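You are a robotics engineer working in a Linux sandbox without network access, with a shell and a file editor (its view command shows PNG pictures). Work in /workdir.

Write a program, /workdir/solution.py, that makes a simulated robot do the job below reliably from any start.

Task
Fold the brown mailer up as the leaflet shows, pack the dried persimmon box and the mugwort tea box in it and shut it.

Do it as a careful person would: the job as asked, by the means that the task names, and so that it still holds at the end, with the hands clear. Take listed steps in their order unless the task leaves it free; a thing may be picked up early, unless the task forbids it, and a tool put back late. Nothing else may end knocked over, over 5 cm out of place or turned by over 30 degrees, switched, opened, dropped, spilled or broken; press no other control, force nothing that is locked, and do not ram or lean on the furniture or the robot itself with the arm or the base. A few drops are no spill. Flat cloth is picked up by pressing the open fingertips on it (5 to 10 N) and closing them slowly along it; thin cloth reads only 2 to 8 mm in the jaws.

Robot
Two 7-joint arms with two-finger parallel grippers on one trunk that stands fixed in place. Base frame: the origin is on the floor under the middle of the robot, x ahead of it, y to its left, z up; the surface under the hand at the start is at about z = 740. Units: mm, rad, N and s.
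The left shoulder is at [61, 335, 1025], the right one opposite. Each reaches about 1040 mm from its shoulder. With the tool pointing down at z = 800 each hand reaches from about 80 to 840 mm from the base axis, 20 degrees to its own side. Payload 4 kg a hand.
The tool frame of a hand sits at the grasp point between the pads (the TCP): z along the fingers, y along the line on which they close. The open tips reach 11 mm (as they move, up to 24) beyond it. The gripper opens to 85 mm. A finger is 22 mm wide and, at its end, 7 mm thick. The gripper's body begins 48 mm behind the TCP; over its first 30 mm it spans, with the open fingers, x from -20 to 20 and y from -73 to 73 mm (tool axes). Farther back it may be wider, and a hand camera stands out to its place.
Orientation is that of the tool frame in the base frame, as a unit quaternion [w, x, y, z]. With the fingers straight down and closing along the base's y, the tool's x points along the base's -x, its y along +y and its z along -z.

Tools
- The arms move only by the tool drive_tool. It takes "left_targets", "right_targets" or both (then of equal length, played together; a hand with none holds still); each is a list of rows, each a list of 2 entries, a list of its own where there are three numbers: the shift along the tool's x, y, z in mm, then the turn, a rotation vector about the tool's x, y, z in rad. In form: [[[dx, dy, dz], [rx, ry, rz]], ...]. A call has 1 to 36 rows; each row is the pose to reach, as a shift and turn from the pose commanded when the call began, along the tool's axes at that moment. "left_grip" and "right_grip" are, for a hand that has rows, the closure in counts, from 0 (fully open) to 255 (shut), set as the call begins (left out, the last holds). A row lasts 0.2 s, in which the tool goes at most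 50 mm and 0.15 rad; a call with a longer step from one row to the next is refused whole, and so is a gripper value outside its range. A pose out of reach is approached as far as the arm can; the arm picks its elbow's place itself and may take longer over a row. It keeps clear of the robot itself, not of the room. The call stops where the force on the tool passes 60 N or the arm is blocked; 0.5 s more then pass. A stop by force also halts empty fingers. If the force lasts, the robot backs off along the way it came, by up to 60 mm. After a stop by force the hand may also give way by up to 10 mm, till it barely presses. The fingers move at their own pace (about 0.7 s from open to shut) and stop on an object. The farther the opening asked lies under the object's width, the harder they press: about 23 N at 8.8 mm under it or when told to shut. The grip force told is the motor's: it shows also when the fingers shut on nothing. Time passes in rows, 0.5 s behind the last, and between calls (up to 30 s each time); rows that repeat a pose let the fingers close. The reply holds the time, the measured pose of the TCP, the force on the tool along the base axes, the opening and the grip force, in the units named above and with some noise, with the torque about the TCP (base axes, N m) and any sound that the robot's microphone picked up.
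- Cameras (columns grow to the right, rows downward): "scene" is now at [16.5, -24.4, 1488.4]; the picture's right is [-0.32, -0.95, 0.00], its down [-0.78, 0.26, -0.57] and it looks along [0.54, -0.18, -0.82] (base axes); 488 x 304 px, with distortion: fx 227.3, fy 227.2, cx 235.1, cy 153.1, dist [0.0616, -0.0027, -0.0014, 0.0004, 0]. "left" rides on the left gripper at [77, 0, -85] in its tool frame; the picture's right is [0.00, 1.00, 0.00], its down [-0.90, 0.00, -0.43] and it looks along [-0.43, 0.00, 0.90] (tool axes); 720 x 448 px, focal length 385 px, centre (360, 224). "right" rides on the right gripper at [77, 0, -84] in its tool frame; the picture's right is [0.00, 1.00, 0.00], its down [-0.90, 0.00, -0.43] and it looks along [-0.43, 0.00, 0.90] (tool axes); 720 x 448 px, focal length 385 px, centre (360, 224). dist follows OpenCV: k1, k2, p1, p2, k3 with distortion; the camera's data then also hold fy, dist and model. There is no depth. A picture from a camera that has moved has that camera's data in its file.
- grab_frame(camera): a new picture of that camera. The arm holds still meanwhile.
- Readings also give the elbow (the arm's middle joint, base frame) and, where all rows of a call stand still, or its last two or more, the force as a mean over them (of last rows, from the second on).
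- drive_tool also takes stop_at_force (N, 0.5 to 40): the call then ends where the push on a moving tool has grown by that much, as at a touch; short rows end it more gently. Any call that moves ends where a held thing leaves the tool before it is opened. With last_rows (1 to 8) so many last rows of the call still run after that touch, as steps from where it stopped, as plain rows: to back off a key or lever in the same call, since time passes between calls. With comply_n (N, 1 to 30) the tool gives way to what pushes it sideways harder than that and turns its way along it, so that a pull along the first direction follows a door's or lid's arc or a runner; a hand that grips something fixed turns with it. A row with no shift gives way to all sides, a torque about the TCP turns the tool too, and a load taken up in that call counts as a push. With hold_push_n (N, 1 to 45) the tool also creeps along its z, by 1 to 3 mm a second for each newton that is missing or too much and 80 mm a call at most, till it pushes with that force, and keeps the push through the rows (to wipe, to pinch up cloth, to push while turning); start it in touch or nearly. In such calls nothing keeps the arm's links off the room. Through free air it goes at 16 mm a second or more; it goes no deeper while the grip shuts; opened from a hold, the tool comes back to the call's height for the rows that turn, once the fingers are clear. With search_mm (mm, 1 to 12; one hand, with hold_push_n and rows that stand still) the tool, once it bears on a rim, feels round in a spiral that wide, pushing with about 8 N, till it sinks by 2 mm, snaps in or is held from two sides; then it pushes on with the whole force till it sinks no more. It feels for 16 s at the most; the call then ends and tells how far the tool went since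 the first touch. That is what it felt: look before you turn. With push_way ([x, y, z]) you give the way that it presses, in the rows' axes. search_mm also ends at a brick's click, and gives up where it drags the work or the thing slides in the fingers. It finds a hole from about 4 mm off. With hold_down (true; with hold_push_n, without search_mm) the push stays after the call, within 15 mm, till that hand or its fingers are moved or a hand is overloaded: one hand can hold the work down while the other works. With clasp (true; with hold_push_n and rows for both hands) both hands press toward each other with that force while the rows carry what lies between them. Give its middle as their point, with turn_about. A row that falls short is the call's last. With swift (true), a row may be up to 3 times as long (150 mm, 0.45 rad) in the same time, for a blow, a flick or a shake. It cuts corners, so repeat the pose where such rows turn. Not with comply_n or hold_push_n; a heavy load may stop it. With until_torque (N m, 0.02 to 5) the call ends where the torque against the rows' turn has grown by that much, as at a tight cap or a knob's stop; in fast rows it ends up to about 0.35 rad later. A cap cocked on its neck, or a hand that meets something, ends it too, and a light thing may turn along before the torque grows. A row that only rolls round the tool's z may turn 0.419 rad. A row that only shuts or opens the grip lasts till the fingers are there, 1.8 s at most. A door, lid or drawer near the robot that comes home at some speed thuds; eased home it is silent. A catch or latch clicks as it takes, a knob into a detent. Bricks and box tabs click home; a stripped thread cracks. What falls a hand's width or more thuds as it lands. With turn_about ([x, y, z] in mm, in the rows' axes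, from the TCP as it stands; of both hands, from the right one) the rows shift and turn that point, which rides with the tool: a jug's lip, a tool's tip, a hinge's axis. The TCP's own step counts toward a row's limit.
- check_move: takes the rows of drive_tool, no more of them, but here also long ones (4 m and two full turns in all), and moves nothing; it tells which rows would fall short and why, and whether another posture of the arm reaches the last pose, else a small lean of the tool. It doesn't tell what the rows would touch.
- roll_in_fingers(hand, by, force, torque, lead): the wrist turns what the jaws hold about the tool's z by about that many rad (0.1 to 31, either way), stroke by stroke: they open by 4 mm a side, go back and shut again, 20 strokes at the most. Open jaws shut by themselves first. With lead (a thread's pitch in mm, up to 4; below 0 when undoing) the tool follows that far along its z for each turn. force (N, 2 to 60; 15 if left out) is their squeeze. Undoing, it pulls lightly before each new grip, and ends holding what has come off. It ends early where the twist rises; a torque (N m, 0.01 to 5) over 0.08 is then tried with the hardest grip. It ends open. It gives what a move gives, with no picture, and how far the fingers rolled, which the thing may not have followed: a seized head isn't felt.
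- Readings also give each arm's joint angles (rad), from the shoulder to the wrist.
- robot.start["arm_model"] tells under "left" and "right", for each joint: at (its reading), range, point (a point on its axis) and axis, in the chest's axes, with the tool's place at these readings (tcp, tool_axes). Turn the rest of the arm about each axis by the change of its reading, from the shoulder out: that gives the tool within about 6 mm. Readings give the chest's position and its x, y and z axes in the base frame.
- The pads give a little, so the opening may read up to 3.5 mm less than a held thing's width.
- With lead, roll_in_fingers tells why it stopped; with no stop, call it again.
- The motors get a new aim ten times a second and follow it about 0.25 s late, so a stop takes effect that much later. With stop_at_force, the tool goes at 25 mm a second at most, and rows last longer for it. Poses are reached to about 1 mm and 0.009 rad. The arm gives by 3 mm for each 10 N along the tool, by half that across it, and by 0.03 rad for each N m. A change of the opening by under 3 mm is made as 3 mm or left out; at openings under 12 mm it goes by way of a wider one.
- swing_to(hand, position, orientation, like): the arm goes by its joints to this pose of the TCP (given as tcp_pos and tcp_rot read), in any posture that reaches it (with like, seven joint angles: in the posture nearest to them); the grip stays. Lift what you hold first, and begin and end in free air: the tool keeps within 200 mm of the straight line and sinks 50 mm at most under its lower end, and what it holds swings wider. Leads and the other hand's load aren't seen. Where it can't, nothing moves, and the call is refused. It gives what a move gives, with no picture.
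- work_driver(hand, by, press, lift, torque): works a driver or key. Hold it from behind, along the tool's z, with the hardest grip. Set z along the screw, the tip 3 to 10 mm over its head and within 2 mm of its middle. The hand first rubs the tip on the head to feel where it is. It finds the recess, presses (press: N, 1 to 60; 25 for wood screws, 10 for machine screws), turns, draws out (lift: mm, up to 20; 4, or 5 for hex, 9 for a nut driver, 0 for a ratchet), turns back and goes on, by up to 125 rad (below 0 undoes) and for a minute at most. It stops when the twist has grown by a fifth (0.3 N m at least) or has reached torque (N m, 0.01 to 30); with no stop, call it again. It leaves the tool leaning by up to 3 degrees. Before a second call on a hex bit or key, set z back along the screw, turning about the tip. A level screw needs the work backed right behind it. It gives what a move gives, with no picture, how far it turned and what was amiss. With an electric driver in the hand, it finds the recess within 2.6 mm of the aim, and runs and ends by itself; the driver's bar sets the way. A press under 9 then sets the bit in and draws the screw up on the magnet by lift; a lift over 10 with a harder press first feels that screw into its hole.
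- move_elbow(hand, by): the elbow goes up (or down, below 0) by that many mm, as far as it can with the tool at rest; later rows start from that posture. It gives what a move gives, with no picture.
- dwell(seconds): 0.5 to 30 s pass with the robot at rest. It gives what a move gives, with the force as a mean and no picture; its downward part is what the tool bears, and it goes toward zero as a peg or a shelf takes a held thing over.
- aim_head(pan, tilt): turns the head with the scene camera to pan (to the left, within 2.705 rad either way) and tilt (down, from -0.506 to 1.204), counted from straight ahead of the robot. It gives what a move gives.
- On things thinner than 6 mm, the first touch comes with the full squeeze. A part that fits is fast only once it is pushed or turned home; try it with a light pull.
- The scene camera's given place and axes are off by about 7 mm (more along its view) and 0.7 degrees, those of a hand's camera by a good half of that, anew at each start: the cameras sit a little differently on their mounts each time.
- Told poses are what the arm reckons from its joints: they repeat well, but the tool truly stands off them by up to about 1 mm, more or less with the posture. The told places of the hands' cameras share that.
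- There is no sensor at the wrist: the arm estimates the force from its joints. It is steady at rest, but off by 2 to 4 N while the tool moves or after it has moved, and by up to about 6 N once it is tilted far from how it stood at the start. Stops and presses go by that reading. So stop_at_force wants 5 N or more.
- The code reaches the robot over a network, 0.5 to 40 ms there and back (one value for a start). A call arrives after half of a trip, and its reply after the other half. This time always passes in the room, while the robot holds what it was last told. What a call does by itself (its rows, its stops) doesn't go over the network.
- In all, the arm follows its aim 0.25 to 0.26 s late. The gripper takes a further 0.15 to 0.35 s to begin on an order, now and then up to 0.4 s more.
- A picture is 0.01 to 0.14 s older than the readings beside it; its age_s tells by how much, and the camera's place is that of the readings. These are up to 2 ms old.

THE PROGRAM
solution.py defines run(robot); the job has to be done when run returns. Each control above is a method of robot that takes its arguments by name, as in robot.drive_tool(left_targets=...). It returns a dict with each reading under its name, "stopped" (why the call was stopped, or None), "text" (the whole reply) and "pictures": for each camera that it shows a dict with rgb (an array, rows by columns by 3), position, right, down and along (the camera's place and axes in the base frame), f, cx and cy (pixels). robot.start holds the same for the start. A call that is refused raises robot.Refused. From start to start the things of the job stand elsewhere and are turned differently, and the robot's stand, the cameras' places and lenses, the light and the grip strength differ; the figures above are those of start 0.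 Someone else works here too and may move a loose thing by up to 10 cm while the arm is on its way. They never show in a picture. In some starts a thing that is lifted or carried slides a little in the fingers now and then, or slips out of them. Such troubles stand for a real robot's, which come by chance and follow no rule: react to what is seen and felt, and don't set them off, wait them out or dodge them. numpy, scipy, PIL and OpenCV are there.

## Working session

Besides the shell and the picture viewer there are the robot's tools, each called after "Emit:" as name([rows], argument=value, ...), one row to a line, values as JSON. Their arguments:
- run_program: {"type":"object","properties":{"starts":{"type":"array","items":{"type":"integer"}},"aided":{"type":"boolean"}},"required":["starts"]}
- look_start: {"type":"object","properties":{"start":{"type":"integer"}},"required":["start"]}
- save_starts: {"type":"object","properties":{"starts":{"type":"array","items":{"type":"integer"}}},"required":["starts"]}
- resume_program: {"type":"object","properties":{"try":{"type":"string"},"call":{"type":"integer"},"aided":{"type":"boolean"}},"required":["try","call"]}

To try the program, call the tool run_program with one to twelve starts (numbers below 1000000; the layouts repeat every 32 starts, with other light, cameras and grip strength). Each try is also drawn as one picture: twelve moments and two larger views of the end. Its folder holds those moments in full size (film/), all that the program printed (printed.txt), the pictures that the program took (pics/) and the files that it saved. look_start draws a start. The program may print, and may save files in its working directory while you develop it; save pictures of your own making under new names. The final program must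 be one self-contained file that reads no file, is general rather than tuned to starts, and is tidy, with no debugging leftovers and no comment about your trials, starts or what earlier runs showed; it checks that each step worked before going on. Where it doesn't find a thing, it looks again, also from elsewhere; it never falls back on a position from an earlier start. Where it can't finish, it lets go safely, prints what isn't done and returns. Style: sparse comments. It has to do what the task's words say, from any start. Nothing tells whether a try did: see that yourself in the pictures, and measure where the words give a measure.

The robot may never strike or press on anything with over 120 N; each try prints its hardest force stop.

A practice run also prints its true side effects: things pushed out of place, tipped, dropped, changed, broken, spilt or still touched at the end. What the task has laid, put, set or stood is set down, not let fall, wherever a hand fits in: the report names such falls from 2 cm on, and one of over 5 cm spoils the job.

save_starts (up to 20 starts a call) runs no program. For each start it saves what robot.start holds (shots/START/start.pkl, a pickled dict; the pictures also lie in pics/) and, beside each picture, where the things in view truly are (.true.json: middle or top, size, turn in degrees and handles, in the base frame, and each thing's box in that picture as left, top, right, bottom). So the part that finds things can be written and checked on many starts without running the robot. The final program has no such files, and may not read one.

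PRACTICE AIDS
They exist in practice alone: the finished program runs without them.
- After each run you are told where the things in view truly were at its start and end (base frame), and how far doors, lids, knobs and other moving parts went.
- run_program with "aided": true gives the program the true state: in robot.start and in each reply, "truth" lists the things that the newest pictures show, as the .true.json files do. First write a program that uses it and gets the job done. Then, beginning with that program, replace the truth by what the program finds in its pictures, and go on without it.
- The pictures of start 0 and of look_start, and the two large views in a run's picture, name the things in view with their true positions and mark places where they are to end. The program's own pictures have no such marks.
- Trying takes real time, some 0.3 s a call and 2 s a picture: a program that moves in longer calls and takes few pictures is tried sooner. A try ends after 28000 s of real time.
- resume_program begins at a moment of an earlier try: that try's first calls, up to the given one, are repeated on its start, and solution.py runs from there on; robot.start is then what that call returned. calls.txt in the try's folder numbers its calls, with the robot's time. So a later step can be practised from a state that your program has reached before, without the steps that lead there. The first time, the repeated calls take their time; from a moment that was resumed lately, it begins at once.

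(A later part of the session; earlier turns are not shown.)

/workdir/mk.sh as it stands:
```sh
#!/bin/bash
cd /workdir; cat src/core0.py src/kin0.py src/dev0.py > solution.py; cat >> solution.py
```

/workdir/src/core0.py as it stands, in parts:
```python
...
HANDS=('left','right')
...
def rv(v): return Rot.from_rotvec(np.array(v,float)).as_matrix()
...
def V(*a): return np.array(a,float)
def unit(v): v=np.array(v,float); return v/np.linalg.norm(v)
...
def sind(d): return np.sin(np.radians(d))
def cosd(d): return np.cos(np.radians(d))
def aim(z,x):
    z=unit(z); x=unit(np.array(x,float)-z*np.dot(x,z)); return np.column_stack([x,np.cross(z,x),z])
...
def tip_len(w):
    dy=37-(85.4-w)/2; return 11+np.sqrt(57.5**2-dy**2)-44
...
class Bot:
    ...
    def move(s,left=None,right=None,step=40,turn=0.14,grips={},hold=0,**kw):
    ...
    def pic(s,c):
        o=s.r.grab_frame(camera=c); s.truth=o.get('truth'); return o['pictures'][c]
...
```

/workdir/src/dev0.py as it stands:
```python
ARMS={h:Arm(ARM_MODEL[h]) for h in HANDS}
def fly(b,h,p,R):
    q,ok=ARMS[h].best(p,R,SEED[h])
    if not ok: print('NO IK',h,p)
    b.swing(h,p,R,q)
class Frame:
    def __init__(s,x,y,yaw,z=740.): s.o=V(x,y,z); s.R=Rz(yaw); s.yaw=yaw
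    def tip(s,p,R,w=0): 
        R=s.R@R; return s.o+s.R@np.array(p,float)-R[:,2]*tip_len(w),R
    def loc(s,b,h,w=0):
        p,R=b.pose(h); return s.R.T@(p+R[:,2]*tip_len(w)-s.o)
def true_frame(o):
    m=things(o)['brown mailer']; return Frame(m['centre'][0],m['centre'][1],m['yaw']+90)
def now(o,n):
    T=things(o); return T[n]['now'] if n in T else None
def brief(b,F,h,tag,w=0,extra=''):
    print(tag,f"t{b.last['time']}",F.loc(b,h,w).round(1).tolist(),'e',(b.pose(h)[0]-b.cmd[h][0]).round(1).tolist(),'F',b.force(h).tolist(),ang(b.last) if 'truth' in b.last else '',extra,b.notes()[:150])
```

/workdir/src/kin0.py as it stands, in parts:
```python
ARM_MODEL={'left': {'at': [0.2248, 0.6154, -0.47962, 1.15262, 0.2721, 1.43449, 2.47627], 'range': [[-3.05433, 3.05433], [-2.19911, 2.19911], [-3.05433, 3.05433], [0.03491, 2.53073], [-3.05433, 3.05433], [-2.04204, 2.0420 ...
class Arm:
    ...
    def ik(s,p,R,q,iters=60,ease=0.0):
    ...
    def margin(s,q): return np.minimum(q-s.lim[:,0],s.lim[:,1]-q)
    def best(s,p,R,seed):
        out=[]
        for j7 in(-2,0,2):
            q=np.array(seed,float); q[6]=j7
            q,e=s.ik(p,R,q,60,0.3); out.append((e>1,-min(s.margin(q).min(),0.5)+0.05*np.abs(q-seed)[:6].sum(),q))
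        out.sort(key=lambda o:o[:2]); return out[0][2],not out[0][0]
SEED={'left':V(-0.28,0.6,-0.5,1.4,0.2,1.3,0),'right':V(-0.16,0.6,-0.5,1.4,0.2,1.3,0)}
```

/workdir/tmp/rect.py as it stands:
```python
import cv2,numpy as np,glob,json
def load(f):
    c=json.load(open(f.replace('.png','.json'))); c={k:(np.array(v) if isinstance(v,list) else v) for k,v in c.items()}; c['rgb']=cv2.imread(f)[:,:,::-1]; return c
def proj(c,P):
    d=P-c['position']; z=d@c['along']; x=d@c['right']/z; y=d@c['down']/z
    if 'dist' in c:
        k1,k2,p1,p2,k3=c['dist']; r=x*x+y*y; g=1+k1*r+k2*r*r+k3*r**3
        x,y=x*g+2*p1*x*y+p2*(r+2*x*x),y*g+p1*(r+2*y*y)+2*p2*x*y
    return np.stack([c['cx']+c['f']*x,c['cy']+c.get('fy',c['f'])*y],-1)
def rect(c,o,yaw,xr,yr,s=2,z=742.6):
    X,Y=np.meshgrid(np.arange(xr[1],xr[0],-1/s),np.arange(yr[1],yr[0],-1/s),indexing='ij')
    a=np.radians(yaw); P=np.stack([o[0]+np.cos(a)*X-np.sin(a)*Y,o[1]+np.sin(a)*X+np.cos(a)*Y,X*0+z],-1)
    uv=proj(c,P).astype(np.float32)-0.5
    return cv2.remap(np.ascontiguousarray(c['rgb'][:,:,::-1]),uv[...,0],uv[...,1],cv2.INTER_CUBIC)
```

```bash
cd /workdir; tail -3 runs/013_start14/calls.txt; ./mk.sh <<'E'
def run(robot):
    b=Bot(robot); F=Frame(562,-63,0)
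    RL=aim([0,0,-1],[1,0,0]); RR=aim([0.6,0,-1],[1,0,1]); Y=-70
    b.move(right=[F.tip([-80,Y,40],RR),F.tip([-45,Y,42],RR),F.tip([-30,Y,36],RR)],step=5); brief(b,F,'right','135')
    b.last=robot.dwell(seconds=30)
    b.move(right=[F.tip([-45,Y,42],RR),F.tip([-120,Y,30],RR)],step=8); brief(b,F,'right','rel')
    b.move(right=[F.tip([-80,Y,40],RR),F.tip([-45,Y,42],RR),F.tip([-30,Y,36],RR)],step=5); brief(b,F,'right','135')
    b.move(left=[F.tip([25,50,20],RL,85),F.tip([60,100,120],RL,85)],step=15); brief(b,F,'right','free')
    for x,z in((-22,28),(-16,20),(-14,14),(-13,8),(-13,2),(-13,-3)):
        b.move(right=[F.tip([x,Y,z],RR)],step=3); brief(b,F,'right','z%d'%z)
    b.pic('scene')
    b.move(right=[F.tip([-16,Y,20],RR),F.tip([-30,Y,40],RR),F.tip([-50,Y,50],RR),F.tip([-100,Y,55],RR)],step=5); brief(b,F,'right','rel')
    b.last=robot.dwell(seconds=10); brief(b,F,'right','rel')
    b.pic('left')
E
```

```text
26 91.7 s drive_tool
27 102.2 s dwell
28 102.2 s grab_frame
```

Emit:
resume_program(try="013_start14", call=27, aided=true)

```text
start 14: the program ran to its end; ended at 172 s after 15 calls; force stops 0; side effects: none; picture: runs/014_start14/film.png
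truly, at the start (base frame, mm): brown mailer middle [610.0, -60.0, 741.0], turned -93.0 degrees; dried persimmon box middle [730.0, 345.0, 750.0], turned -90.0 degrees; brown mailer inside top [614.0, -61.0, 743.0], turned -93.0 degrees; mugwort tea box middle [730.0, -325.0, 749.0], turned -90.0 degrees; brown mailer right front ear middle [514.0, -176.0, 741.0], turned to -0.0 degrees (shut 90.0, open 0.0); brown mailer right wall top middle [601.0, -225.0, 741.0], turned to 0.0 degrees (shut 90.0, open 0.0); brown mailer right outer wall middle [603.0, -190.0, 741.0], turned to -0.0 degrees (shut 90.0, open 0.0); brown mailer right inner wall middle [599.0, -259.0, 741.0], turned to 0.0 degrees (shut 90.0, open 0.0); brown mailer front wall middle [520.0, -55.0, 741.0], turned to 0.0 degrees (shut 90.0, open 0.0); brown mailer right back ear middle [692.0, -186.0, 741.0], turned to 0.0 degrees (shut 90.0, open 0.0); brown mailer left inner wall middle [622.0, 139.0, 741.0], turned to 0.0 degrees (shut 90.0, open 0.0); brown mailer left front ear middle [528.0, 66.0, 741.0], turned to -0.0 degrees (shut 90.0, open 0.0); brown mailer left wall top middle [620.0, 104.0, 741.0], turned to 0.0 degrees (shut 90.0, open 0.0); brown mailer left outer wall middle [618.0, 69.0, 741.0], turned to -0.0 degrees (shut 90.0, open 0.0); brown mailer back wall middle [701.0, -66.0, 741.0], turned to -0.0 degrees (shut 90.0, open 0.0); brown mailer right lid wing middle [784.0, -181.0, 741.0], turned to 0.0 degrees (shut 90.0, open 0.0)
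truly, at the end (base frame, mm): brown mailer middle [602.0, -60.0, 741.0], turned -84.0 degrees; dried persimmon box middle [730.0, 345.0, 750.0], turned -90.0 degrees; brown mailer inside top [606.0, -60.0, 743.0], turned -84.0 degrees; mugwort tea box middle [730.0, -325.0, 749.0], turned -90.0 degrees; brown mailer front wall middle [540.0, -66.0, 773.0], turned to 85.6 degrees (shut 90.0, open 0.0); brown mailer left outer wall middle [588.0, 69.0, 742.0], turned to 0.0 degrees (shut 90.0, open 0.0); brown mailer right front ear middle [549.0, -187.0, 771.0], turned to -8.0 degrees (shut 90.0, open 0.0); brown mailer left front ear middle [525.0, 54.0, 771.0], turned to -8.0 degrees (shut 90.0, open 0.0); brown mailer left back ear middle [678.0, 70.0, 742.0], turned to 0.3 degrees (shut 90.0, open 0.0); brown mailer left wall top middle [585.0, 104.0, 742.0], turned to 0.0 degrees (shut 90.0, open 0.0); brown mailer left inner wall middle [581.0, 138.0, 742.0], turned to -0.0 degrees (shut 90.0, open 0.0); brown mailer back wall middle [692.0, -51.0, 741.0], turned to -0.0 degrees (shut 90.0, open 0.0); brown mailer right outer wall middle [615.0, -189.0, 742.0], turned to 0.0 degrees (shut 90.0, open 0.0); brown mailer left lid wing middle [770.0, 68.0, 742.0], turned to 0.1 degrees (shut 90.0, open 0.0); brown mailer right wall top middle [618.0, -224.0, 742.0], turned to -0.0 degrees (shut 90.0, open 0.0); brown mailer lid middle [780.0, -42.0, 742.0], turned to 0.0 degrees (shut 90.0, open 0.0)
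truly, parts that move: brown mailer right front ear turns from 90 (shut) to 0 (open) degrees: -0 at the start, -22.5 to 0.4 on the way, -8 at the end; brown mailer right wall top turns from 90 (shut) to 0 (open) degrees: 0 at the start, 0 to 0 on the way, -0 at the end; brown mailer right outer wall turns from 90 (shut) to 0 (open) degrees: -0 at the start, -0 to 0.3 on the way, 0 at the end; brown mailer right inner wall turns from 90 (shut) to 0 (open) degrees: 0 at the start, 0 to 0 on the way, -0 at the end; brown mailer front wall turns from 90 (shut) to 0 (open) degrees: 0 at the start, 0 to 147.1 on the way, 85.6 at the end; brown mailer right back ear turns from 90 (shut) to 0 (open) degrees: 0 at the start, 0 to 0.2 on the way, 0.2 at the end; brown mailer left inner wall turns from 90 (shut) to 0 (open) degrees: 0 at the start, 0 to 0 on the way, -0 at the end; brown mailer left front ear turns from 90 (shut) to 0 (open) degrees: -0 at the start, -22.5 to 0.3 on the way, -8 at the end
135 t108.0 [-30.4, -70.1, 36.3] e [-0.4, -0.1, 0.3] F [-3.5, -0.5, 2.0] fw=134 M[562.0, -63.0, 741.0] -90.0 0  
rel t141.7 [-120.2, -69.2, 30.0] e [-0.2, 0.7, 0.0] F [-0.7, -1.7, 1.4] fw=80 lfe=-1 rfe=-1 M[562.0, -63.0, 741.0] -90.0 0  
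135 t146.4 [-29.8, -69.6, 36.4] e [0.2, 0.4, 0.4] F [-2.5, 0.2, 2.5] fw=134 lfe=-1 rfe=-1 M[562.0, -63.0, 741.0] -90.0 0  
free t148.9 [-29.6, -69.6, 36.2] e [0.4, 0.4, 0.2] F [-0.7, -0.1, 3.4] fw=133 lfe=-1 rfe=-1 M[564.0, -63.0, 741.0] -90.0 0  
z28 t150.2 [-21.8, -68.5, 31.8] e [0.1, 1.4, 3.7] F [-1.6, -0.3, 7.6] fw=138 lfe=-4 rfe=-4 M[569.0, -62.0, 741.0] -90.0 0  
z20 t151.5 [-16.0, -68.6, 24.3] e [-0.1, 1.3, 4.2] F [-2.1, -0.8, 7.7] fw=139 lfe=-6 rfe=-6 M[579.0, -61.0, 741.0] -88.0 0  
z14 t152.6 [-13.6, -67.9, 19.1] e [0.3, 2.0, 5.0] F [-3.1, -0.5, 10.0] fw=140 lfe=-8 rfe=-8 M[586.0, -61.0, 741.0] -87.0 0  
z8 t153.7 [-12.3, -67.6, 17.9] e [0.4, 2.3, 9.6] F [-6.0, -0.4, 17.5] fw=143 lfe=-12 rfe=-12 M[586.0, -61.0, 741.0] -87.0 0  
z2 t154.6 [-11.2, -67.7, 16.4] e [1.2, 2.2, 14.0] F [-7.4, -2.0, 23.6] fw=145 lfe=-18 rfe=-18 M[586.0, -61.0, 741.0] -87.0 0  
z-3 t155.5 [-10.6, -67.5, 15.6] e [1.8, 2.4, 18.2] F [-8.1, -3.0, 32.0] fw=147 lfe=-22 rfe=-22 M[586.0, -61.0, 741.0] -87.0 0  
rel t161.3 [-99.5, -69.7, 54.6] e [0.5, 0.3, -0.4] F [-0.9, 0.2, 0.5] fw=86 lfe=-8 rfe=-8 M[602.0, -60.0, 741.0] -84.0 0  
rel t171.8 [-99.7, -69.7, 54.6] e [0.4, 0.3, -0.4] F [-1.0, 0.3, 0.4] fw=86 lfe=-8 rfe=-8 M[602.0, -60.0, 741.0] -84.0 0
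```

```bash
cd /workdir; ./mk.sh <<'E'
def run(robot):
    b=Bot(robot); F=Frame(562,-63,0)
    RL=aim([0,0,-1],[1,0,0]); RR=aim([0.6,0,-1],[1,0,1]); Y=-70
    b.move(right=[F.tip([-90,Y,45],RR)],step=10)
    for T in(0,5,10,20,30,30,60,60):
        b.move(right=[F.tip([-45,Y,42],RR),F.tip([-33,Y,38],RR)],step=15); a=now(b.last,'front wall'); t=b.last['time']
        while T>0: b.last=robot.dwell(seconds=min(T,30)); T-=30
        t=b.last['time']-t
        b.move(right=[F.tip([-45,Y,42],RR),F.tip([-90,Y,45],RR)],step=15); print(a,round(t),now(b.last,'front wall'))
    for k in range(3): b.last=robot.dwell(seconds=30); print(now(b.last,'front wall'))
E
```

```text
(no output)
```

Emit:
resume_program(try="013_start14", call=27, aided=true)

```text
start 14: the program ran to its end; ended at 439 s after 29 calls; force stops 0; side effects: parcel is still touched; picture: runs/015_start14/film.png
truly, at the start (base frame, mm): brown mailer middle [610.0, -60.0, 741.0], turned -93.0 degrees; dried persimmon box middle [730.0, 345.0, 750.0], turned -90.0 degrees; brown mailer inside top [614.0, -61.0, 743.0], turned -93.0 degrees; mugwort tea box middle [730.0, -325.0, 749.0], turned -90.0 degrees; brown mailer right front ear middle [514.0, -176.0, 741.0], turned to -0.0 degrees (shut 90.0, open 0.0); brown mailer right wall top middle [601.0, -225.0, 741.0], turned to 0.0 degrees (shut 90.0, open 0.0); brown mailer right outer wall middle [603.0, -190.0, 741.0], turned to -0.0 degrees (shut 90.0, open 0.0); brown mailer right inner wall middle [599.0, -259.0, 741.0], turned to 0.0 degrees (shut 90.0, open 0.0); brown mailer front wall middle [520.0, -55.0, 741.0], turned to 0.0 degrees (shut 90.0, open 0.0); brown mailer right back ear middle [692.0, -186.0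, 741.0], turned to 0.0 degrees (shut 90.0, open 0.0); brown mailer left inner wall middle [622.0, 139.0, 741.0], turned to 0.0 degrees (shut 90.0, open 0.0); brown mailer left front ear middle [528.0, 66.0, 741.0], turned to -0.0 degrees (shut 90.0, open 0.0); brown mailer left wall top middle [620.0, 104.0, 741.0], turned to 0.0 degrees (shut 90.0, open 0.0); brown mailer left outer wall middle [618.0, 69.0, 741.0], turned to -0.0 degrees (shut 90.0, open 0.0); brown mailer back wall middle [701.0, -66.0, 741.0], turned to -0.0 degrees (shut 90.0, open 0.0); brown mailer right lid wing middle [784.0, -181.0, 741.0], turned to 0.0 degrees (shut 90.0, open 0.0)
truly, at the end (base frame, mm): brown mailer middle [562.0, -64.0, 741.0], turned -90.0 degrees; dried persimmon box middle [730.0, 345.0, 750.0], turned -90.0 degrees; brown mailer inside top [566.0, -64.0, 743.0], turned -90.0 degrees; mugwort tea box middle [730.0, -325.0, 749.0], turned -90.0 degrees; brown mailer right front ear middle [497.0, -185.0, 771.0], turned to 0.2 degrees (shut 90.0, open 0.0); brown mailer left outer wall middle [563.0, 66.0, 742.0], turned to 0.1 degrees (shut 90.0, open 0.0); brown mailer front wall middle [497.0, -64.0, 772.0], turned to 77.3 degrees (shut 90.0, open 0.0); brown mailer back wall middle [653.0, -64.0, 741.0], turned to 0.0 degrees (shut 90.0, open 0.0); brown mailer left back ear middle [652.0, 57.0, 742.0], turned to 0.3 degrees (shut 90.0, open 0.0); brown mailer left front ear middle [497.0, 58.0, 771.0], turned to 0.2 degrees (shut 90.0, open 0.0); brown mailer left wall top middle [563.0, 101.0, 742.0], turned to -0.1 degrees (shut 90.0, open 0.0); brown mailer right outer wall middle [562.0, -194.0, 741.0], turned to 0.0 degrees (shut 90.0, open 0.0); brown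 mailer left inner wall middle [563.0, 135.0, 742.0], turned to -0.1 degrees (shut 90.0, open 0.0); brown mailer right wall top middle [562.0, -229.0, 742.0], turned to -0.0 degrees (shut 90.0, open 0.0); brown mailer lid middle [742.0, -64.0, 742.0], turned to -0.0 degrees (shut 90.0, open 0.0); brown mailer left lid wing middle [743.0, 46.0, 742.0], turned to 0.1 degrees (shut 90.0, open 0.0)
truly, parts that move: brown mailer right front ear turns from 90 (shut) to 0 (open) degrees: -0 at the start, -0 to 0.3 on the way, 0.2 at the end; brown mailer right wall top turns from 90 (shut) to 0 (open) degrees: 0 at the start, 0 to 0 on the way, -0 at the end; brown mailer right outer wall turns from 90 (shut) to 0 (open) degrees: -0 at the start, -0 to -0 on the way, 0 at the end; brown mailer right inner wall turns from 90 (shut) to 0 (open) degrees: 0 at the start, 0 to 0 on the way, 0 at the end; brown mailer front wall turns from 90 (shut) to 0 (open) degrees: 0 at the start, 0 to 131.2 on the way, 77.3 at the end; brown mailer right back ear turns from 90 (shut) to 0 (open) degrees: 0 at the start, 0 to 0 on the way, 0 at the end; brown mailer left inner wall turns from 90 (shut) to 0 (open) degrees: 0 at the start, -0.1 to 0 on the way, -0.1 at the end; brown mailer left front ear turns from 90 (shut) to 0 (open) degrees: -0 at the start, -0 to 0.3 on the way, 0.2 at the end
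131.1 0 68.7
130.3 6 76.0
131.2 10 77.3
130.6 20 77.3
130.2 30 77.3
130.9 30 77.4
130.3 61 77.4
130.7 61 77.4
77.3
77.3
77.3
```

```bash
cd /workdir; python3 - <<'E'
import sys; sys.path.insert(0,'/workdir/tmp')
from rect import *
f=sorted(glob.glob('/workdir/runs/006_start22/pics/*_left.png'))[1:]
out=[]
s=4
for k,(fn,tcp,u) in enumerate(((f[1],(550.3,-200.3,900.3),(-1,0,0)),(f[2],(548.7,-199.2,900.3),(-np.sin(np.radians(66.1)),np.cos(np.radians(66.1)),0)),(f[3],(548.7,-199.2,900.3),(-np.sin(np.radians(66.1)),np.cos(np.radians(66.1)),0)))):
    c=load(fn)
    Z,U=np.meshgrid(np.arange(-130,35,1/s),np.arange(-80,110 if k==0 else 80,1/s),indexing='ij')
    P=np.array(tcp)+U[...,None]*np.array(u)+Z[...,None]*np.array([0,0,-1])
    uv=proj(c,P).astype(np.float32)-0.5
    a=cv2.remap(np.ascontiguousarray(c['rgb'][:,:,::-1]),uv[...,0],uv[...,1],cv2.INTER_CUBIC)
    a=(255*(a/255.)**0.55).astype(np.uint8)
    for z in range(-120,35,20): cv2.line(a,(0,(z+130)*s),(2000,(z+130)*s),(255,0,0),1); cv2.putText(a,str(z),(2,(z+130)*s-2),0,0.45,(0,255,255))
    for x in range(-80,110,20): cv2.line(a,((x+80)*s,0),((x+80)*s,2000),(255,0,0),1); cv2.putText(a,str(x),((x+80)*s+2,655),0,0.45,(0,255,255))
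    out.append(a)
cv2.imwrite('tmp/a.png',np.hstack(out))
E
for d in runs/0*; do echo $d $(stat -c %y $d | cut -c12-19) $(tail -1 $d/calls.txt 2>/dev/null); done
```

```text
runs/002_start1 06:37:51
runs/004_start0 06:47:44 10 7.7 s grab_frame
runs/005_start22 06:52:19 22 24.8 s grab_frame
runs/006_start22 06:56:52 29 56.9 s grab_frame
runs/007_start13 07:00:59 21 41.6 s grab_frame
runs/008_start13 07:05:35 33 73.2 s dwell
runs/009_start13 07:09:01 17 31.8 s drive_tool
runs/010_start13 07:12:04 18 36.0 s grab_frame
runs/011_start13 07:16:19 31 93.1 s grab_frame
runs/012_start13 07:19:02 4 31.4 s drive_tool
runs/013_start14 07:24:25 28 102.2 s grab_frame
runs/014_start14 07:34:52 42 171.8 s grab_frame
runs/015_start14 07:45:39 56 439.3 s dwell
```

View /workdir/tmp/a.png

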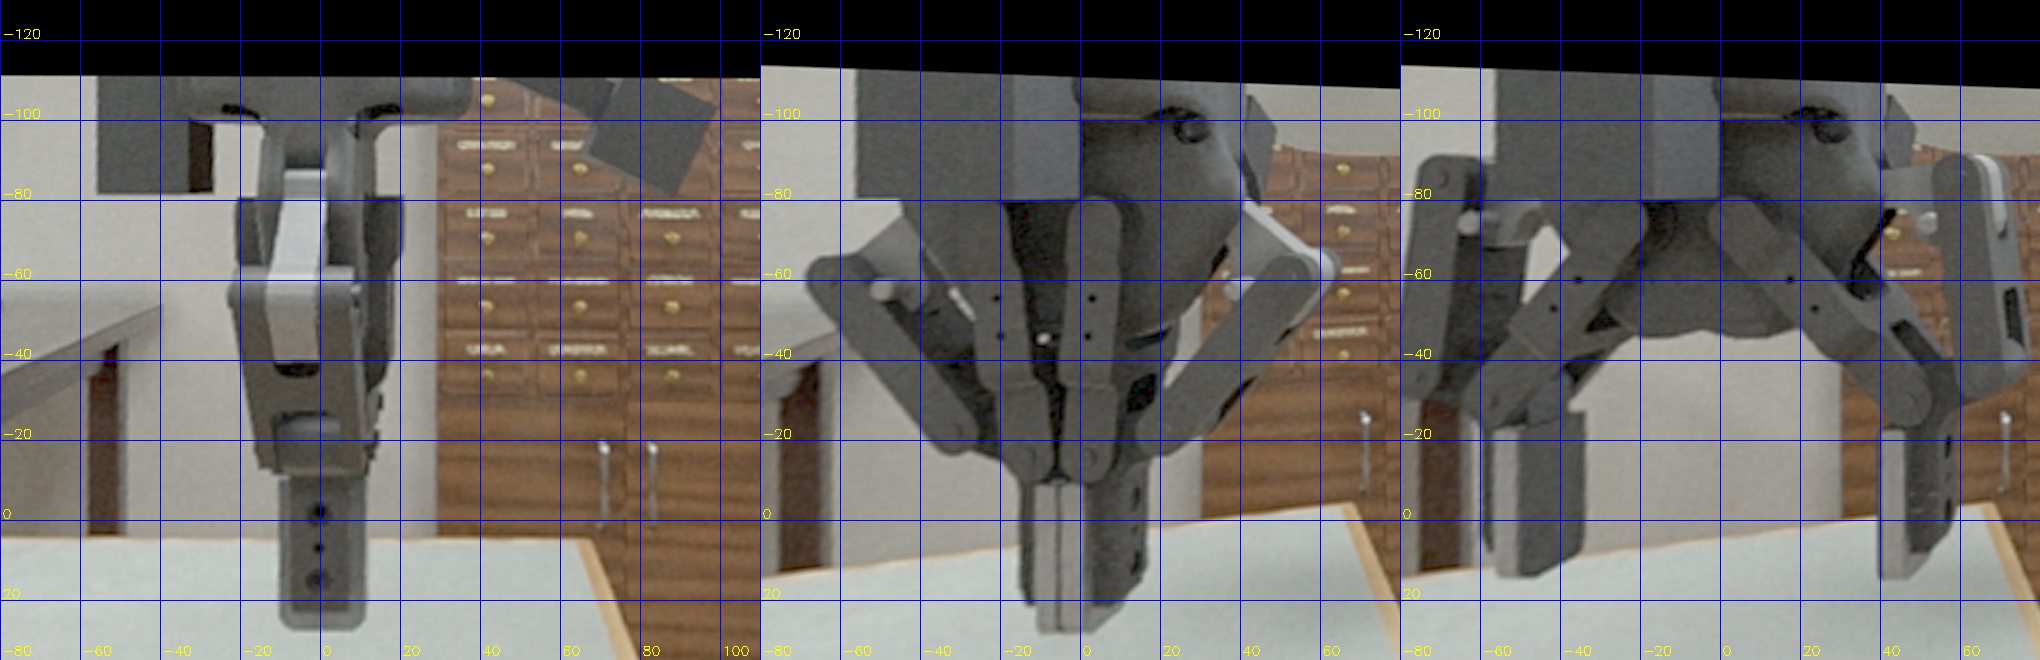

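```bash
cd /workdir; cat > tmp/geom.py <<'E'
"""Offline clearance checker, box frame (X to the lid, Y left, z from the table)."""
import numpy as np, cv2, functools
from scipy.spatial import cKDTree
exec(open('/workdir/src/core0.py').read()); exec(open('/workdir/src/kin0.py').read())
np.set_printoptions(precision=2,suppress=True,linewidth=160)
def rect(x0,x1,y0,y1): return [(x0,y0),(x1,y0),(x1,y1),(x0,y1)]
PAN={'floor':(None,None,None,rect(-59,59,-98.3,98.3)),
 'fw':('floor',(-59,0),(0,1,0),rect(-121.5,-59,-95,95)),
 'bw':('floor',(59,0),(0,-1,0),rect(59,122.4,-95,95)),
 'lid':('bw',(122.4,0),(0,-1,0),rect(122.4,237,-87,87)),
 'tf':('lid',(237,0),(0,-1,0),[(237,-82.5),(272,-82.5),(287,-76),(293.5,-61),(293.5,61),(287,76),(272,82.5),(237,82.5)])}
for n,s in(('l',1),('r',-1)):
    m=lambda P:[(x,y*s) for x,y in P][::s]
    ear=[(61.5,95),(120,95),(118,126),(107,147.5),(61.5,147.5)]
    PAN[n+'be']=('bw',(0,95*s),(s,0,0),m(ear)); PAN[n+'fe']=('fw',(0,95*s),(s,0,0),m([(-x,y) for x,y in ear][::-1]))
    PAN[n+'lw']=('lid',(0,87*s),(s,0,0),m([(124.4,87),(229,87),(211,141.5),(173,141.5),(152,128),(137,115),(127,100)]))
    PAN[n+'ow']=('floor',(0,98.3*s),(s,0,0),m(rect(-59,59,98.3,161.3)))
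    PAN[n+'wt']=(n+'ow',(0,161.3*s),(s,0,0),m(rect(-56,56,161.3,168.2)))
    PAN[n+'iw']=(n+'wt',(0,168.2*s),(s,0,0),m([(-56,168.2),(56,168.2),(53,231),(-53,231)]))
def frames(A):
    T={}
    for n,(par,p,ax,poly) in PAN.items():
        if par is None: T[n]=(np.eye(3),np.zeros(3)); continue
        R=rv(np.array(ax)*np.radians(A.get(n,0))); p=V(*p,1.3); R0,t0=T[par]; T[n]=(R0@R,R0@(p-R@p)+t0)
    return T
def where(A,n,p): R,t=frames(A)[n]; return R@np.array(p,float)+t
def sdf(P,R,t,poly):
    Q=(P-t)@R; a=np.array(poly,float); e=np.roll(a,-1,0)-a; d=Q[:,None,:2]-a
    h=np.clip((d*e).sum(-1)/(e*e).sum(-1),0,1); dist=np.linalg.norm(d-h[...,None]*e,axis=-1).min(1)
    ins=((e[:,0]*d[...,1]-e[:,1]*d[...,0])>=0).all(1); dist[ins]*=-1; dz=np.abs(Q[:,2]-1.3)-1.3
    return np.hypot(np.maximum(dist,0),np.maximum(dz,0))+np.minimum(np.maximum(dist,dz),0)
def boxpts(c,h,R=np.eye(3),st=3):
    g=[np.linspace(-x,x,max(2,int(np.ceil(2*x/st))+1)) for x in h]; P=np.stack(np.meshgrid(*g,indexing='ij'),-1).reshape(-1,3)
    P=P[(np.abs(P)>=np.array(h)-1e-6).any(1)]; return P@R.T+c
def bar(a,b,r,hx,st=4):
    a,b=V(0,*a),V(0,*b); z=unit(b-a); return boxpts((a+b)/2,(hx,r,np.linalg.norm(b-a)/2+r*0.6),np.column_stack([[1,0,0],np.cross(z,[1,0,0]),z]),st)
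def cyl(r,z0,z1,st=8):
    a=np.linspace(0,2*np.pi,int(2*np.pi*r/st),endpoint=False); return np.array([(r*np.cos(t),r*np.sin(t),z) for z in np.arange(z0,z1-1,-st) for t in a])
@functools.lru_cache(None)
def hand(w):
    T=tip_len(w); y=w/2; out={}
    kn=V(y+25.5,T-51); drv=V(30.6,-83.3); D=np.linalg.norm(kn-drv); r0,r1=32.1,50.0
    a=(r0*r0-r1*r1+D*D)/(2*D); u=(kn-drv)/D; el=drv+a*u+np.sqrt(max(0,r0*r0-a*a))*V(u[1],-u[0])
    for s,n in((1,'+'),(-1,'-')):
        M=V(1,s,1)
        out['pad'+n]=boxpts(V(0,y+3.6,T-18.75),(11,3.6,18.75),st=2.5)*M
        out['back'+n]=np.vstack([boxpts(V(0,y+10,T-24),(7.5,3.5,16)),bar((y+7.5,T-44.5),kn,5.5,13.5)])*M
        out['link'+n]=np.vstack([bar(kn,el,5.5,13.5),bar(el,drv,6,7),bar((y+7.5,T-44.5),(13.2,-77),6,13.5),bar(((y+20.7)/2,(T-121.5)/2),(13.2,-77),6,19.5)])*M
    out['palm']=np.vstack([boxpts(V(0,0,-60),(15,25,12),st=5),boxpts(V(0,0,-86),(15,42,14),st=5)])
    out['base']=cyl(38,-100,-150,6); out['block']=boxpts(V(-45,0,-104),(12,21,22),st=5)
    out['cam']=np.vstack([boxpts(V(82,0,-97),(12,13,12),rv([0,-0.44,0]),4),boxpts(V(55,0,-110),(20,8,5),rv([0,-0.44,0]),5)])
    out['wrist']=np.vstack([cyl(46,-150,-340,12),boxpts(V(55,0,-172),(17,47,22),st=10)])
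    return out
def world(pose,w): return {k:v@pose[1].T+pose[0] for k,v in hand(round(w)).items()}
def clear(pose,w,A,lim=8,table=True,skip=()):
    T=frames(A); W=world(pose,w); out=[]
    for k,P in W.items():
        if table and P[:,2].min()<lim: out.append((P[:,2].min(),k,'table'))
        lo,hi=P.min(0)-lim,P.max(0)+lim
        for n,(R,t) in T.items():
            if n!='floor' and abs(R[2,2]-1)<1e-9 and abs(t[2])<1e-9: continue
            C=np.c_[PAN[n][3],np.full(len(PAN[n][3]),1.3)]@R.T+t
            if (C.min(0)>hi).any() or (C.max(0)<lo).any(): continue
            d=sdf(P,R,t,PAN[n][3]).min()
            if d<lim: out.append((d,k,n))
    return sorted(o for o in out if not any(o[1].startswith(a) and (b=='*' or o[2]==b) for a,b in skip))
def show(c): return ' '.join(f'{k}/{n}:{d:.0f}' for d,k,n in c)
def apart(p1,w1,p2,w2):
    a=np.vstack(list(world(p1,w1).values()))[::3]; b=np.vstack(list(world(p2,w2).values()))[::3]; return cKDTree(a).query(b)[0].min()
ARMS={h:Arm(ARM_MODEL[h]) for h in HANDS}
def draw(scenes,fn='/workdir/tmp/a.png',views=((0,0),(90,0),(0,90)),s=0.9,half=230):
    rows=[]
    for A,hands in scenes:
        row=[]
        for az,el in views:
            f=V(cosd(az)*cosd(el),sind(az)*cosd(el),-sind(el)); r=V(sind(az),-cosd(az),0); u=np.cross(r,f); c=V(20,0,120 if el<60 else 0)
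            H=int(2*half*s*(0.75 if el<60 else 0.75)); im=np.full((H,int(2*half*s),3),255,np.uint8)
            px=lambda P:np.c_[(P-c)@r*s+half*s,H/2-(P-c)@u*s].round().astype(np.int32)
            for n,(R,t) in frames(A).items():
                C=np.c_[PAN[n][3],np.full(len(PAN[n][3]),1.3)]@R.T+t; cv2.polylines(im,[px(C)],True,(0,100,200),1,cv2.LINE_AA)
            for i,(pose,w) in enumerate(hands):
                for k,P in world(pose,w).items():
                    q=px(P); cv2.polylines(im,[cv2.convexHull(q)],True,[(180,0,0),(0,130,0)][i],1,cv2.LINE_AA)
            row.append(im)
        rows.append(np.hstack(row))
    cv2.imwrite(fn,np.vstack(rows))
E
cat > tmp/p1.py <<'E'
exec(open('/workdir/tmp/geom.py').read())
def at(P,R,loc): return np.array(P,float)-R@np.array(loc,float),R
def way(az,el): return V(cosd(az)*cosd(el),sind(az)*cosd(el),-sind(el))
UP=V(0,0,1)
def track(h,poses,O,q=None):
    out=[]
    for p,R in poses:
        if q is None: q,ok=ARMS[h].best(p+O,R,SEED[h]); e=0 if ok else 9
        else: q,e=ARMS[h].ik(p+O,R,q)
        m=ARMS[h].margin(q); out.append(f"{'FAIL ' if e>1 else ''}{m.min():.2f}@{m.argmin()+1} {q}")
    return out
if __name__=='__main__':
    hold=at([-35,75,2.6],aim(way(-70,38),UP),[-11,0,24.2])
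    P=[]
    for th,lid,phi in((0,0,42),(15,0,35),(30,0,25),(60,0,10),(90,0,5),(112,0,5),(133,0,5),(133,-15,5)):
        A={'bw':th,'rlw':phi,'lid':lid}; R,t=frames(A)['rlw']
        pose=at(R@V(190,-122,1.3)+t,R@aim([0,1,0],[-1,0,0]),[0,0,24.2]); P.append(pose)
        print(th,'R',show(clear(pose,2.6,A,15,skip=[('pad','rlw'),('back','rlw')])),'| L',show(clear(hold,0,A,25,skip=[('pad','*'),('back','*')])),round(apart(pose,2.6,hold,0)))
    for O in(V(511,0,740),V(561,-60,740)):
        print(*track('right',P,O),sep='\n'); print(track('left',[hold],O))
    draw([(A,[(pose,2.6),(hold,0)])])
E
python3 tmp/p1.py
```

```text
0 R  | L link+/floor:23 268
15 R  | L link+/floor:23 265
30 R  | L link+/floor:23 260
60 R  | L link+/floor:23 246
90 R  | L link+/floor:23 224
112 R  | L link+/floor:23 206
133 R wrist/table:-3 cam/table:7 | L palm/llw:3 link-/llw:3 base/llw:5 cam/llw:14 cam/lid:15 cam/tf:16 link+/floor:23 192
133 R cam/table:8 wrist/table:11 | L cam/llw:5 link-/llw:8 cam/lid:10 palm/llw:12 cam/tf:14 base/llw:19 link+/floor:23 197
0.52@7 [ 0.04  1.2   0.22  1.03 -1.12  1.28 -2.54]
0.89@6 [-0.05  1.1   0.09  1.31 -1.27  1.15 -2.07]
0.84@6 [-0.19  1.13 -0.04  1.43 -1.38  1.2  -1.63]
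0.63@6 [-0.32  1.23 -0.16  1.46 -1.36  1.41 -0.99]
0.59@6 [-0.39  1.24 -0.22  1.6  -1.28  1.45 -0.35]
0.62@6 [-0.46  1.27 -0.25  1.73 -1.24  1.42  0.17]
0.66@6 [-0.51  1.36 -0.28  1.79 -1.18  1.38  0.64]
0.64@6 [-0.48  1.31 -0.25  1.79 -1.22  1.41  0.35]
['0.31@4 [-0.52  1.19 -0.79  2.22  0.59 -0.33  0.86]']
0.36@7 [-0.08  1.35  0.2   0.65 -1.03  1.44 -2.7 ]
0.78@6 [-0.16  1.21  0.07  1.02 -1.15  1.27 -2.23]
0.76@6 [-0.28  1.23 -0.06  1.15 -1.24  1.28 -1.81]
0.57@6 [-0.41  1.32 -0.21  1.18 -1.23  1.47 -1.2 ]
0.54@6 [-0.49  1.31 -0.28  1.33 -1.15  1.5  -0.57]
0.58@6 [-0.56  1.32 -0.33  1.49 -1.1   1.46 -0.06]
0.62@6 [-0.63  1.39 -0.37  1.55 -1.02  1.42  0.39]
0.60@6 [-0.59  1.35 -0.33  1.55 -1.07  1.44  0.12]
['0.50@4 [-0.34  1.18 -0.79  2.03  0.59 -0.27  0.72]']
```

View /workdir/tmp/a.png

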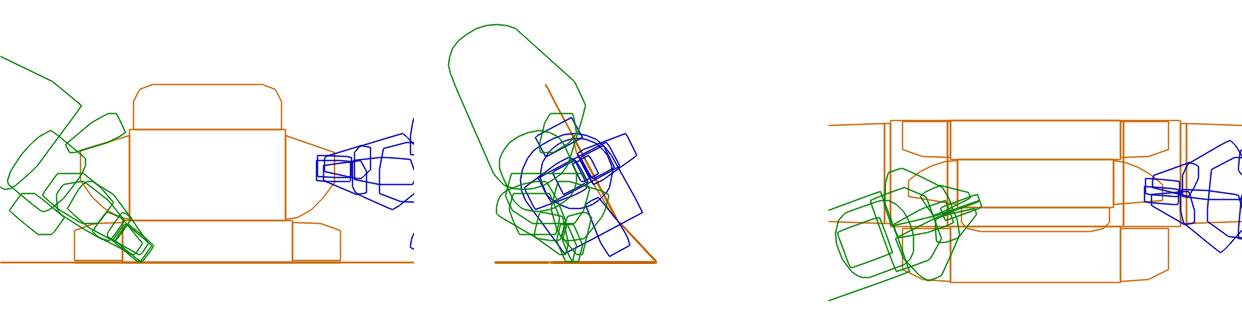

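```bash
cd /workdir; ls; ls runs; cat mk.sh; cat src/core0.py; cat src/dev0.py
```

```text
mk.sh
pics
runs
shots
solution.py
src
start0
tmp
002_start1
004_start0
005_start22
006_start22
007_start13
008_start13
009_start13
010_start13
011_start13
012_start13
013_start14
014_start14
015_start14
#!/bin/bash
cd /workdir; cat src/core0.py src/kin0.py src/dev0.py > solution.py; cat >> solution.py
import numpy as np, cv2
from scipy.spatial.transform import Rotation as Rot
HANDS=('left','right')
def q2R(q): return Rot.from_quat([q[1],q[2],q[3],q[0]]).as_matrix()
def R2q(R):
    x,y,z,w=Rot.from_matrix(R).as_quat(); return [float(w),float(x),float(y),float(z)]
def rv(v): return Rot.from_rotvec(np.array(v,float)).as_matrix()
def lg(R): return Rot.from_matrix(R).as_rotvec()
def V(*a): return np.array(a,float)
def unit(v): v=np.array(v,float); return v/np.linalg.norm(v)
def Rx(d): return rv([np.radians(d),0,0])
def Ry(d): return rv([0,np.radians(d),0])
def Rz(d): return rv([0,0,np.radians(d)])
def sind(d): return np.sin(np.radians(d))
def cosd(d): return np.cos(np.radians(d))
def aim(z,x):
    z=unit(z); x=unit(np.array(x,float)-z*np.dot(x,z)); return np.column_stack([x,np.cross(z,x),z])
DOWN=np.diag([-1.,1,-1])
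def tip_len(w):
    dy=37-(85.4-w)/2; return 11+np.sqrt(57.5**2-dy**2)-44
class Short(Exception): pass
class Bot:
    def __init__(s,robot):
        s.r=robot; s.last=robot.start; s.cmd={}
        for h in HANDS: s.sync(h)
    def pose(s,h): return np.array(s.last[h+'_tcp_pos'],float),q2R(s.last[h+'_tcp_rot'])
    def force(s,h): return np.array(s.last[h+'_ft_force'],float)
    def sync(s,h): s.cmd[h]=s.pose(h)
    def move(s,left=None,right=None,step=40,turn=0.14,grips={},hold=0,**kw):
        way={h:[s.cmd[h]]+list(w) for h,w in(('left',left),('right',right)) if w is not None}
        m=max(len(w) for w in way.values())
        for w in way.values(): w+= [w[-1]]*(m-len(w))
        rows={h:[] for h in way}
        for i in range(1,m):
            n=1
            for w in way.values():
                n=max(n,int(np.ceil(np.linalg.norm(w[i][0]-w[i-1][0])/step-1e-6)),int(np.ceil(np.linalg.norm(lg(w[i-1][1].T@w[i][1]))/turn)))
            for h,w in way.items():
                (p0,R0),(p1,R1)=w[i-1],w[i]; d=lg(R0.T@R1)
                rows[h]+=[(p0+(p1-p0)*k/n,R0@rv(d*k/n)) for k in range(1,n+1)]
        for h in rows: rows[h]+=[rows[h][-1]]*hold
        n=len(next(iter(rows.values())))
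        for a in range(0,n,36):
            args=dict(kw)
            for h,r in rows.items():
                p0,R0=s.cmd[h]; out=[]; prev=np.zeros(3)
                for p,R in r[a:a+36]:
                    out.append([(R0.T@(p-p0)).tolist(),lg(R0.T@R).tolist()])
                args[h+'_targets']=out
                if h in grips and a==0: args[h+'_grip']=int(grips[h])
            s.last=s.r.drive_tool(**args)
            for h,r in rows.items(): s.cmd[h]=r[a:a+36][-1]
            notes=s.notes()
            if 'out of reach' in notes or 'short by' in notes:
                s.log('SHORT'); raise Short(notes)
            if s.last['stopped']:
                for h in rows: s.sync(h)
                break
        return s.last
    def go(s,h,p,R=None,grip=None,**kw):
        R=s.cmd[h][1] if R is None else R
        return s.move(**{h:[(np.array(p,float),R)]},grips={} if grip is None else {h:grip},**kw)
    def swing(s,h,p,R,like=None):
        kw={} if like is None else {'like':list(map(float,like))}
        s.last=s.r.swing_to(hand=h,position=list(map(float,p)),orientation=R2q(R),**kw); s.cmd[h]=(np.array(p,float),R)
    def pic(s,c):
        o=s.r.grab_frame(camera=c); s.truth=o.get('truth'); return o['pictures'][c]
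    def log(s,tag):
        L=s.last; t=f"{tag} t{L.get('time')}"
        for h in HANDS:
            p,R=s.pose(h); t+=f" | {h[0]} {p.round(1).tolist()} e{(p-s.cmd[h][0]).round(1).tolist()} a{np.degrees(np.linalg.norm(lg(R.T@s.cmd[h][1]))):.1f} F{s.force(h).tolist()} o{L[h+'_opening']}"
        print(t.replace(', ',' '),s.notes().replace('the force on the tool changed by as much as was asked','F').split('; the commanded')[0])
    def notes(s): return ' / '.join(l for l in s.last['text'].split('\n') if not l.startswith(('time','left_','right_','chest','head','left joints','right joints')))
def things(o):
    t=o['truth']
    if isinstance(t,dict): t=t.get('things',t)
    return {x['name'].replace('brown mailer ',''):x for x in t}
def ang(o):
    T=things(o); m=T.get('brown mailer')
    return ' '.join(f"{''.join(w[0] for w in n.split())}={t['now']:.0f}" for n,t in sorted(T.items()) if 'now' in t and abs(t['now'])>0.5)+(f" M{m['centre']} {m['yaw']} {m['tilt']}" if m else '')
ARMS={h:Arm(ARM_MODEL[h]) for h in HANDS}
def fly(b,h,p,R):
    q,ok=ARMS[h].best(p,R,SEED[h])
    if not ok: print('NO IK',h,p)
    b.swing(h,p,R,q)
class Frame:
    def __init__(s,x,y,yaw,z=740.): s.o=V(x,y,z); s.R=Rz(yaw); s.yaw=yaw
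    def tip(s,p,R,w=0): 
        R=s.R@R; return s.o+s.R@np.array(p,float)-R[:,2]*tip_len(w),R
    def loc(s,b,h,w=0):
        p,R=b.pose(h); return s.R.T@(p+R[:,2]*tip_len(w)-s.o)
def true_frame(o):
    m=things(o)['brown mailer']; return Frame(m['centre'][0],m['centre'][1],m['yaw']+90)
def now(o,n):
    T=things(o); return T[n]['now'] if n in T else None
def brief(b,F,h,tag,w=0,extra=''):
    print(tag,f"t{b.last['time']}",F.loc(b,h,w).round(1).tolist(),'e',(b.pose(h)[0]-b.cmd[h][0]).round(1).tolist(),'F',b.force(h).tolist(),ang(b.last) if 'truth' in b.last else '',extra,b.notes()[:150])
```

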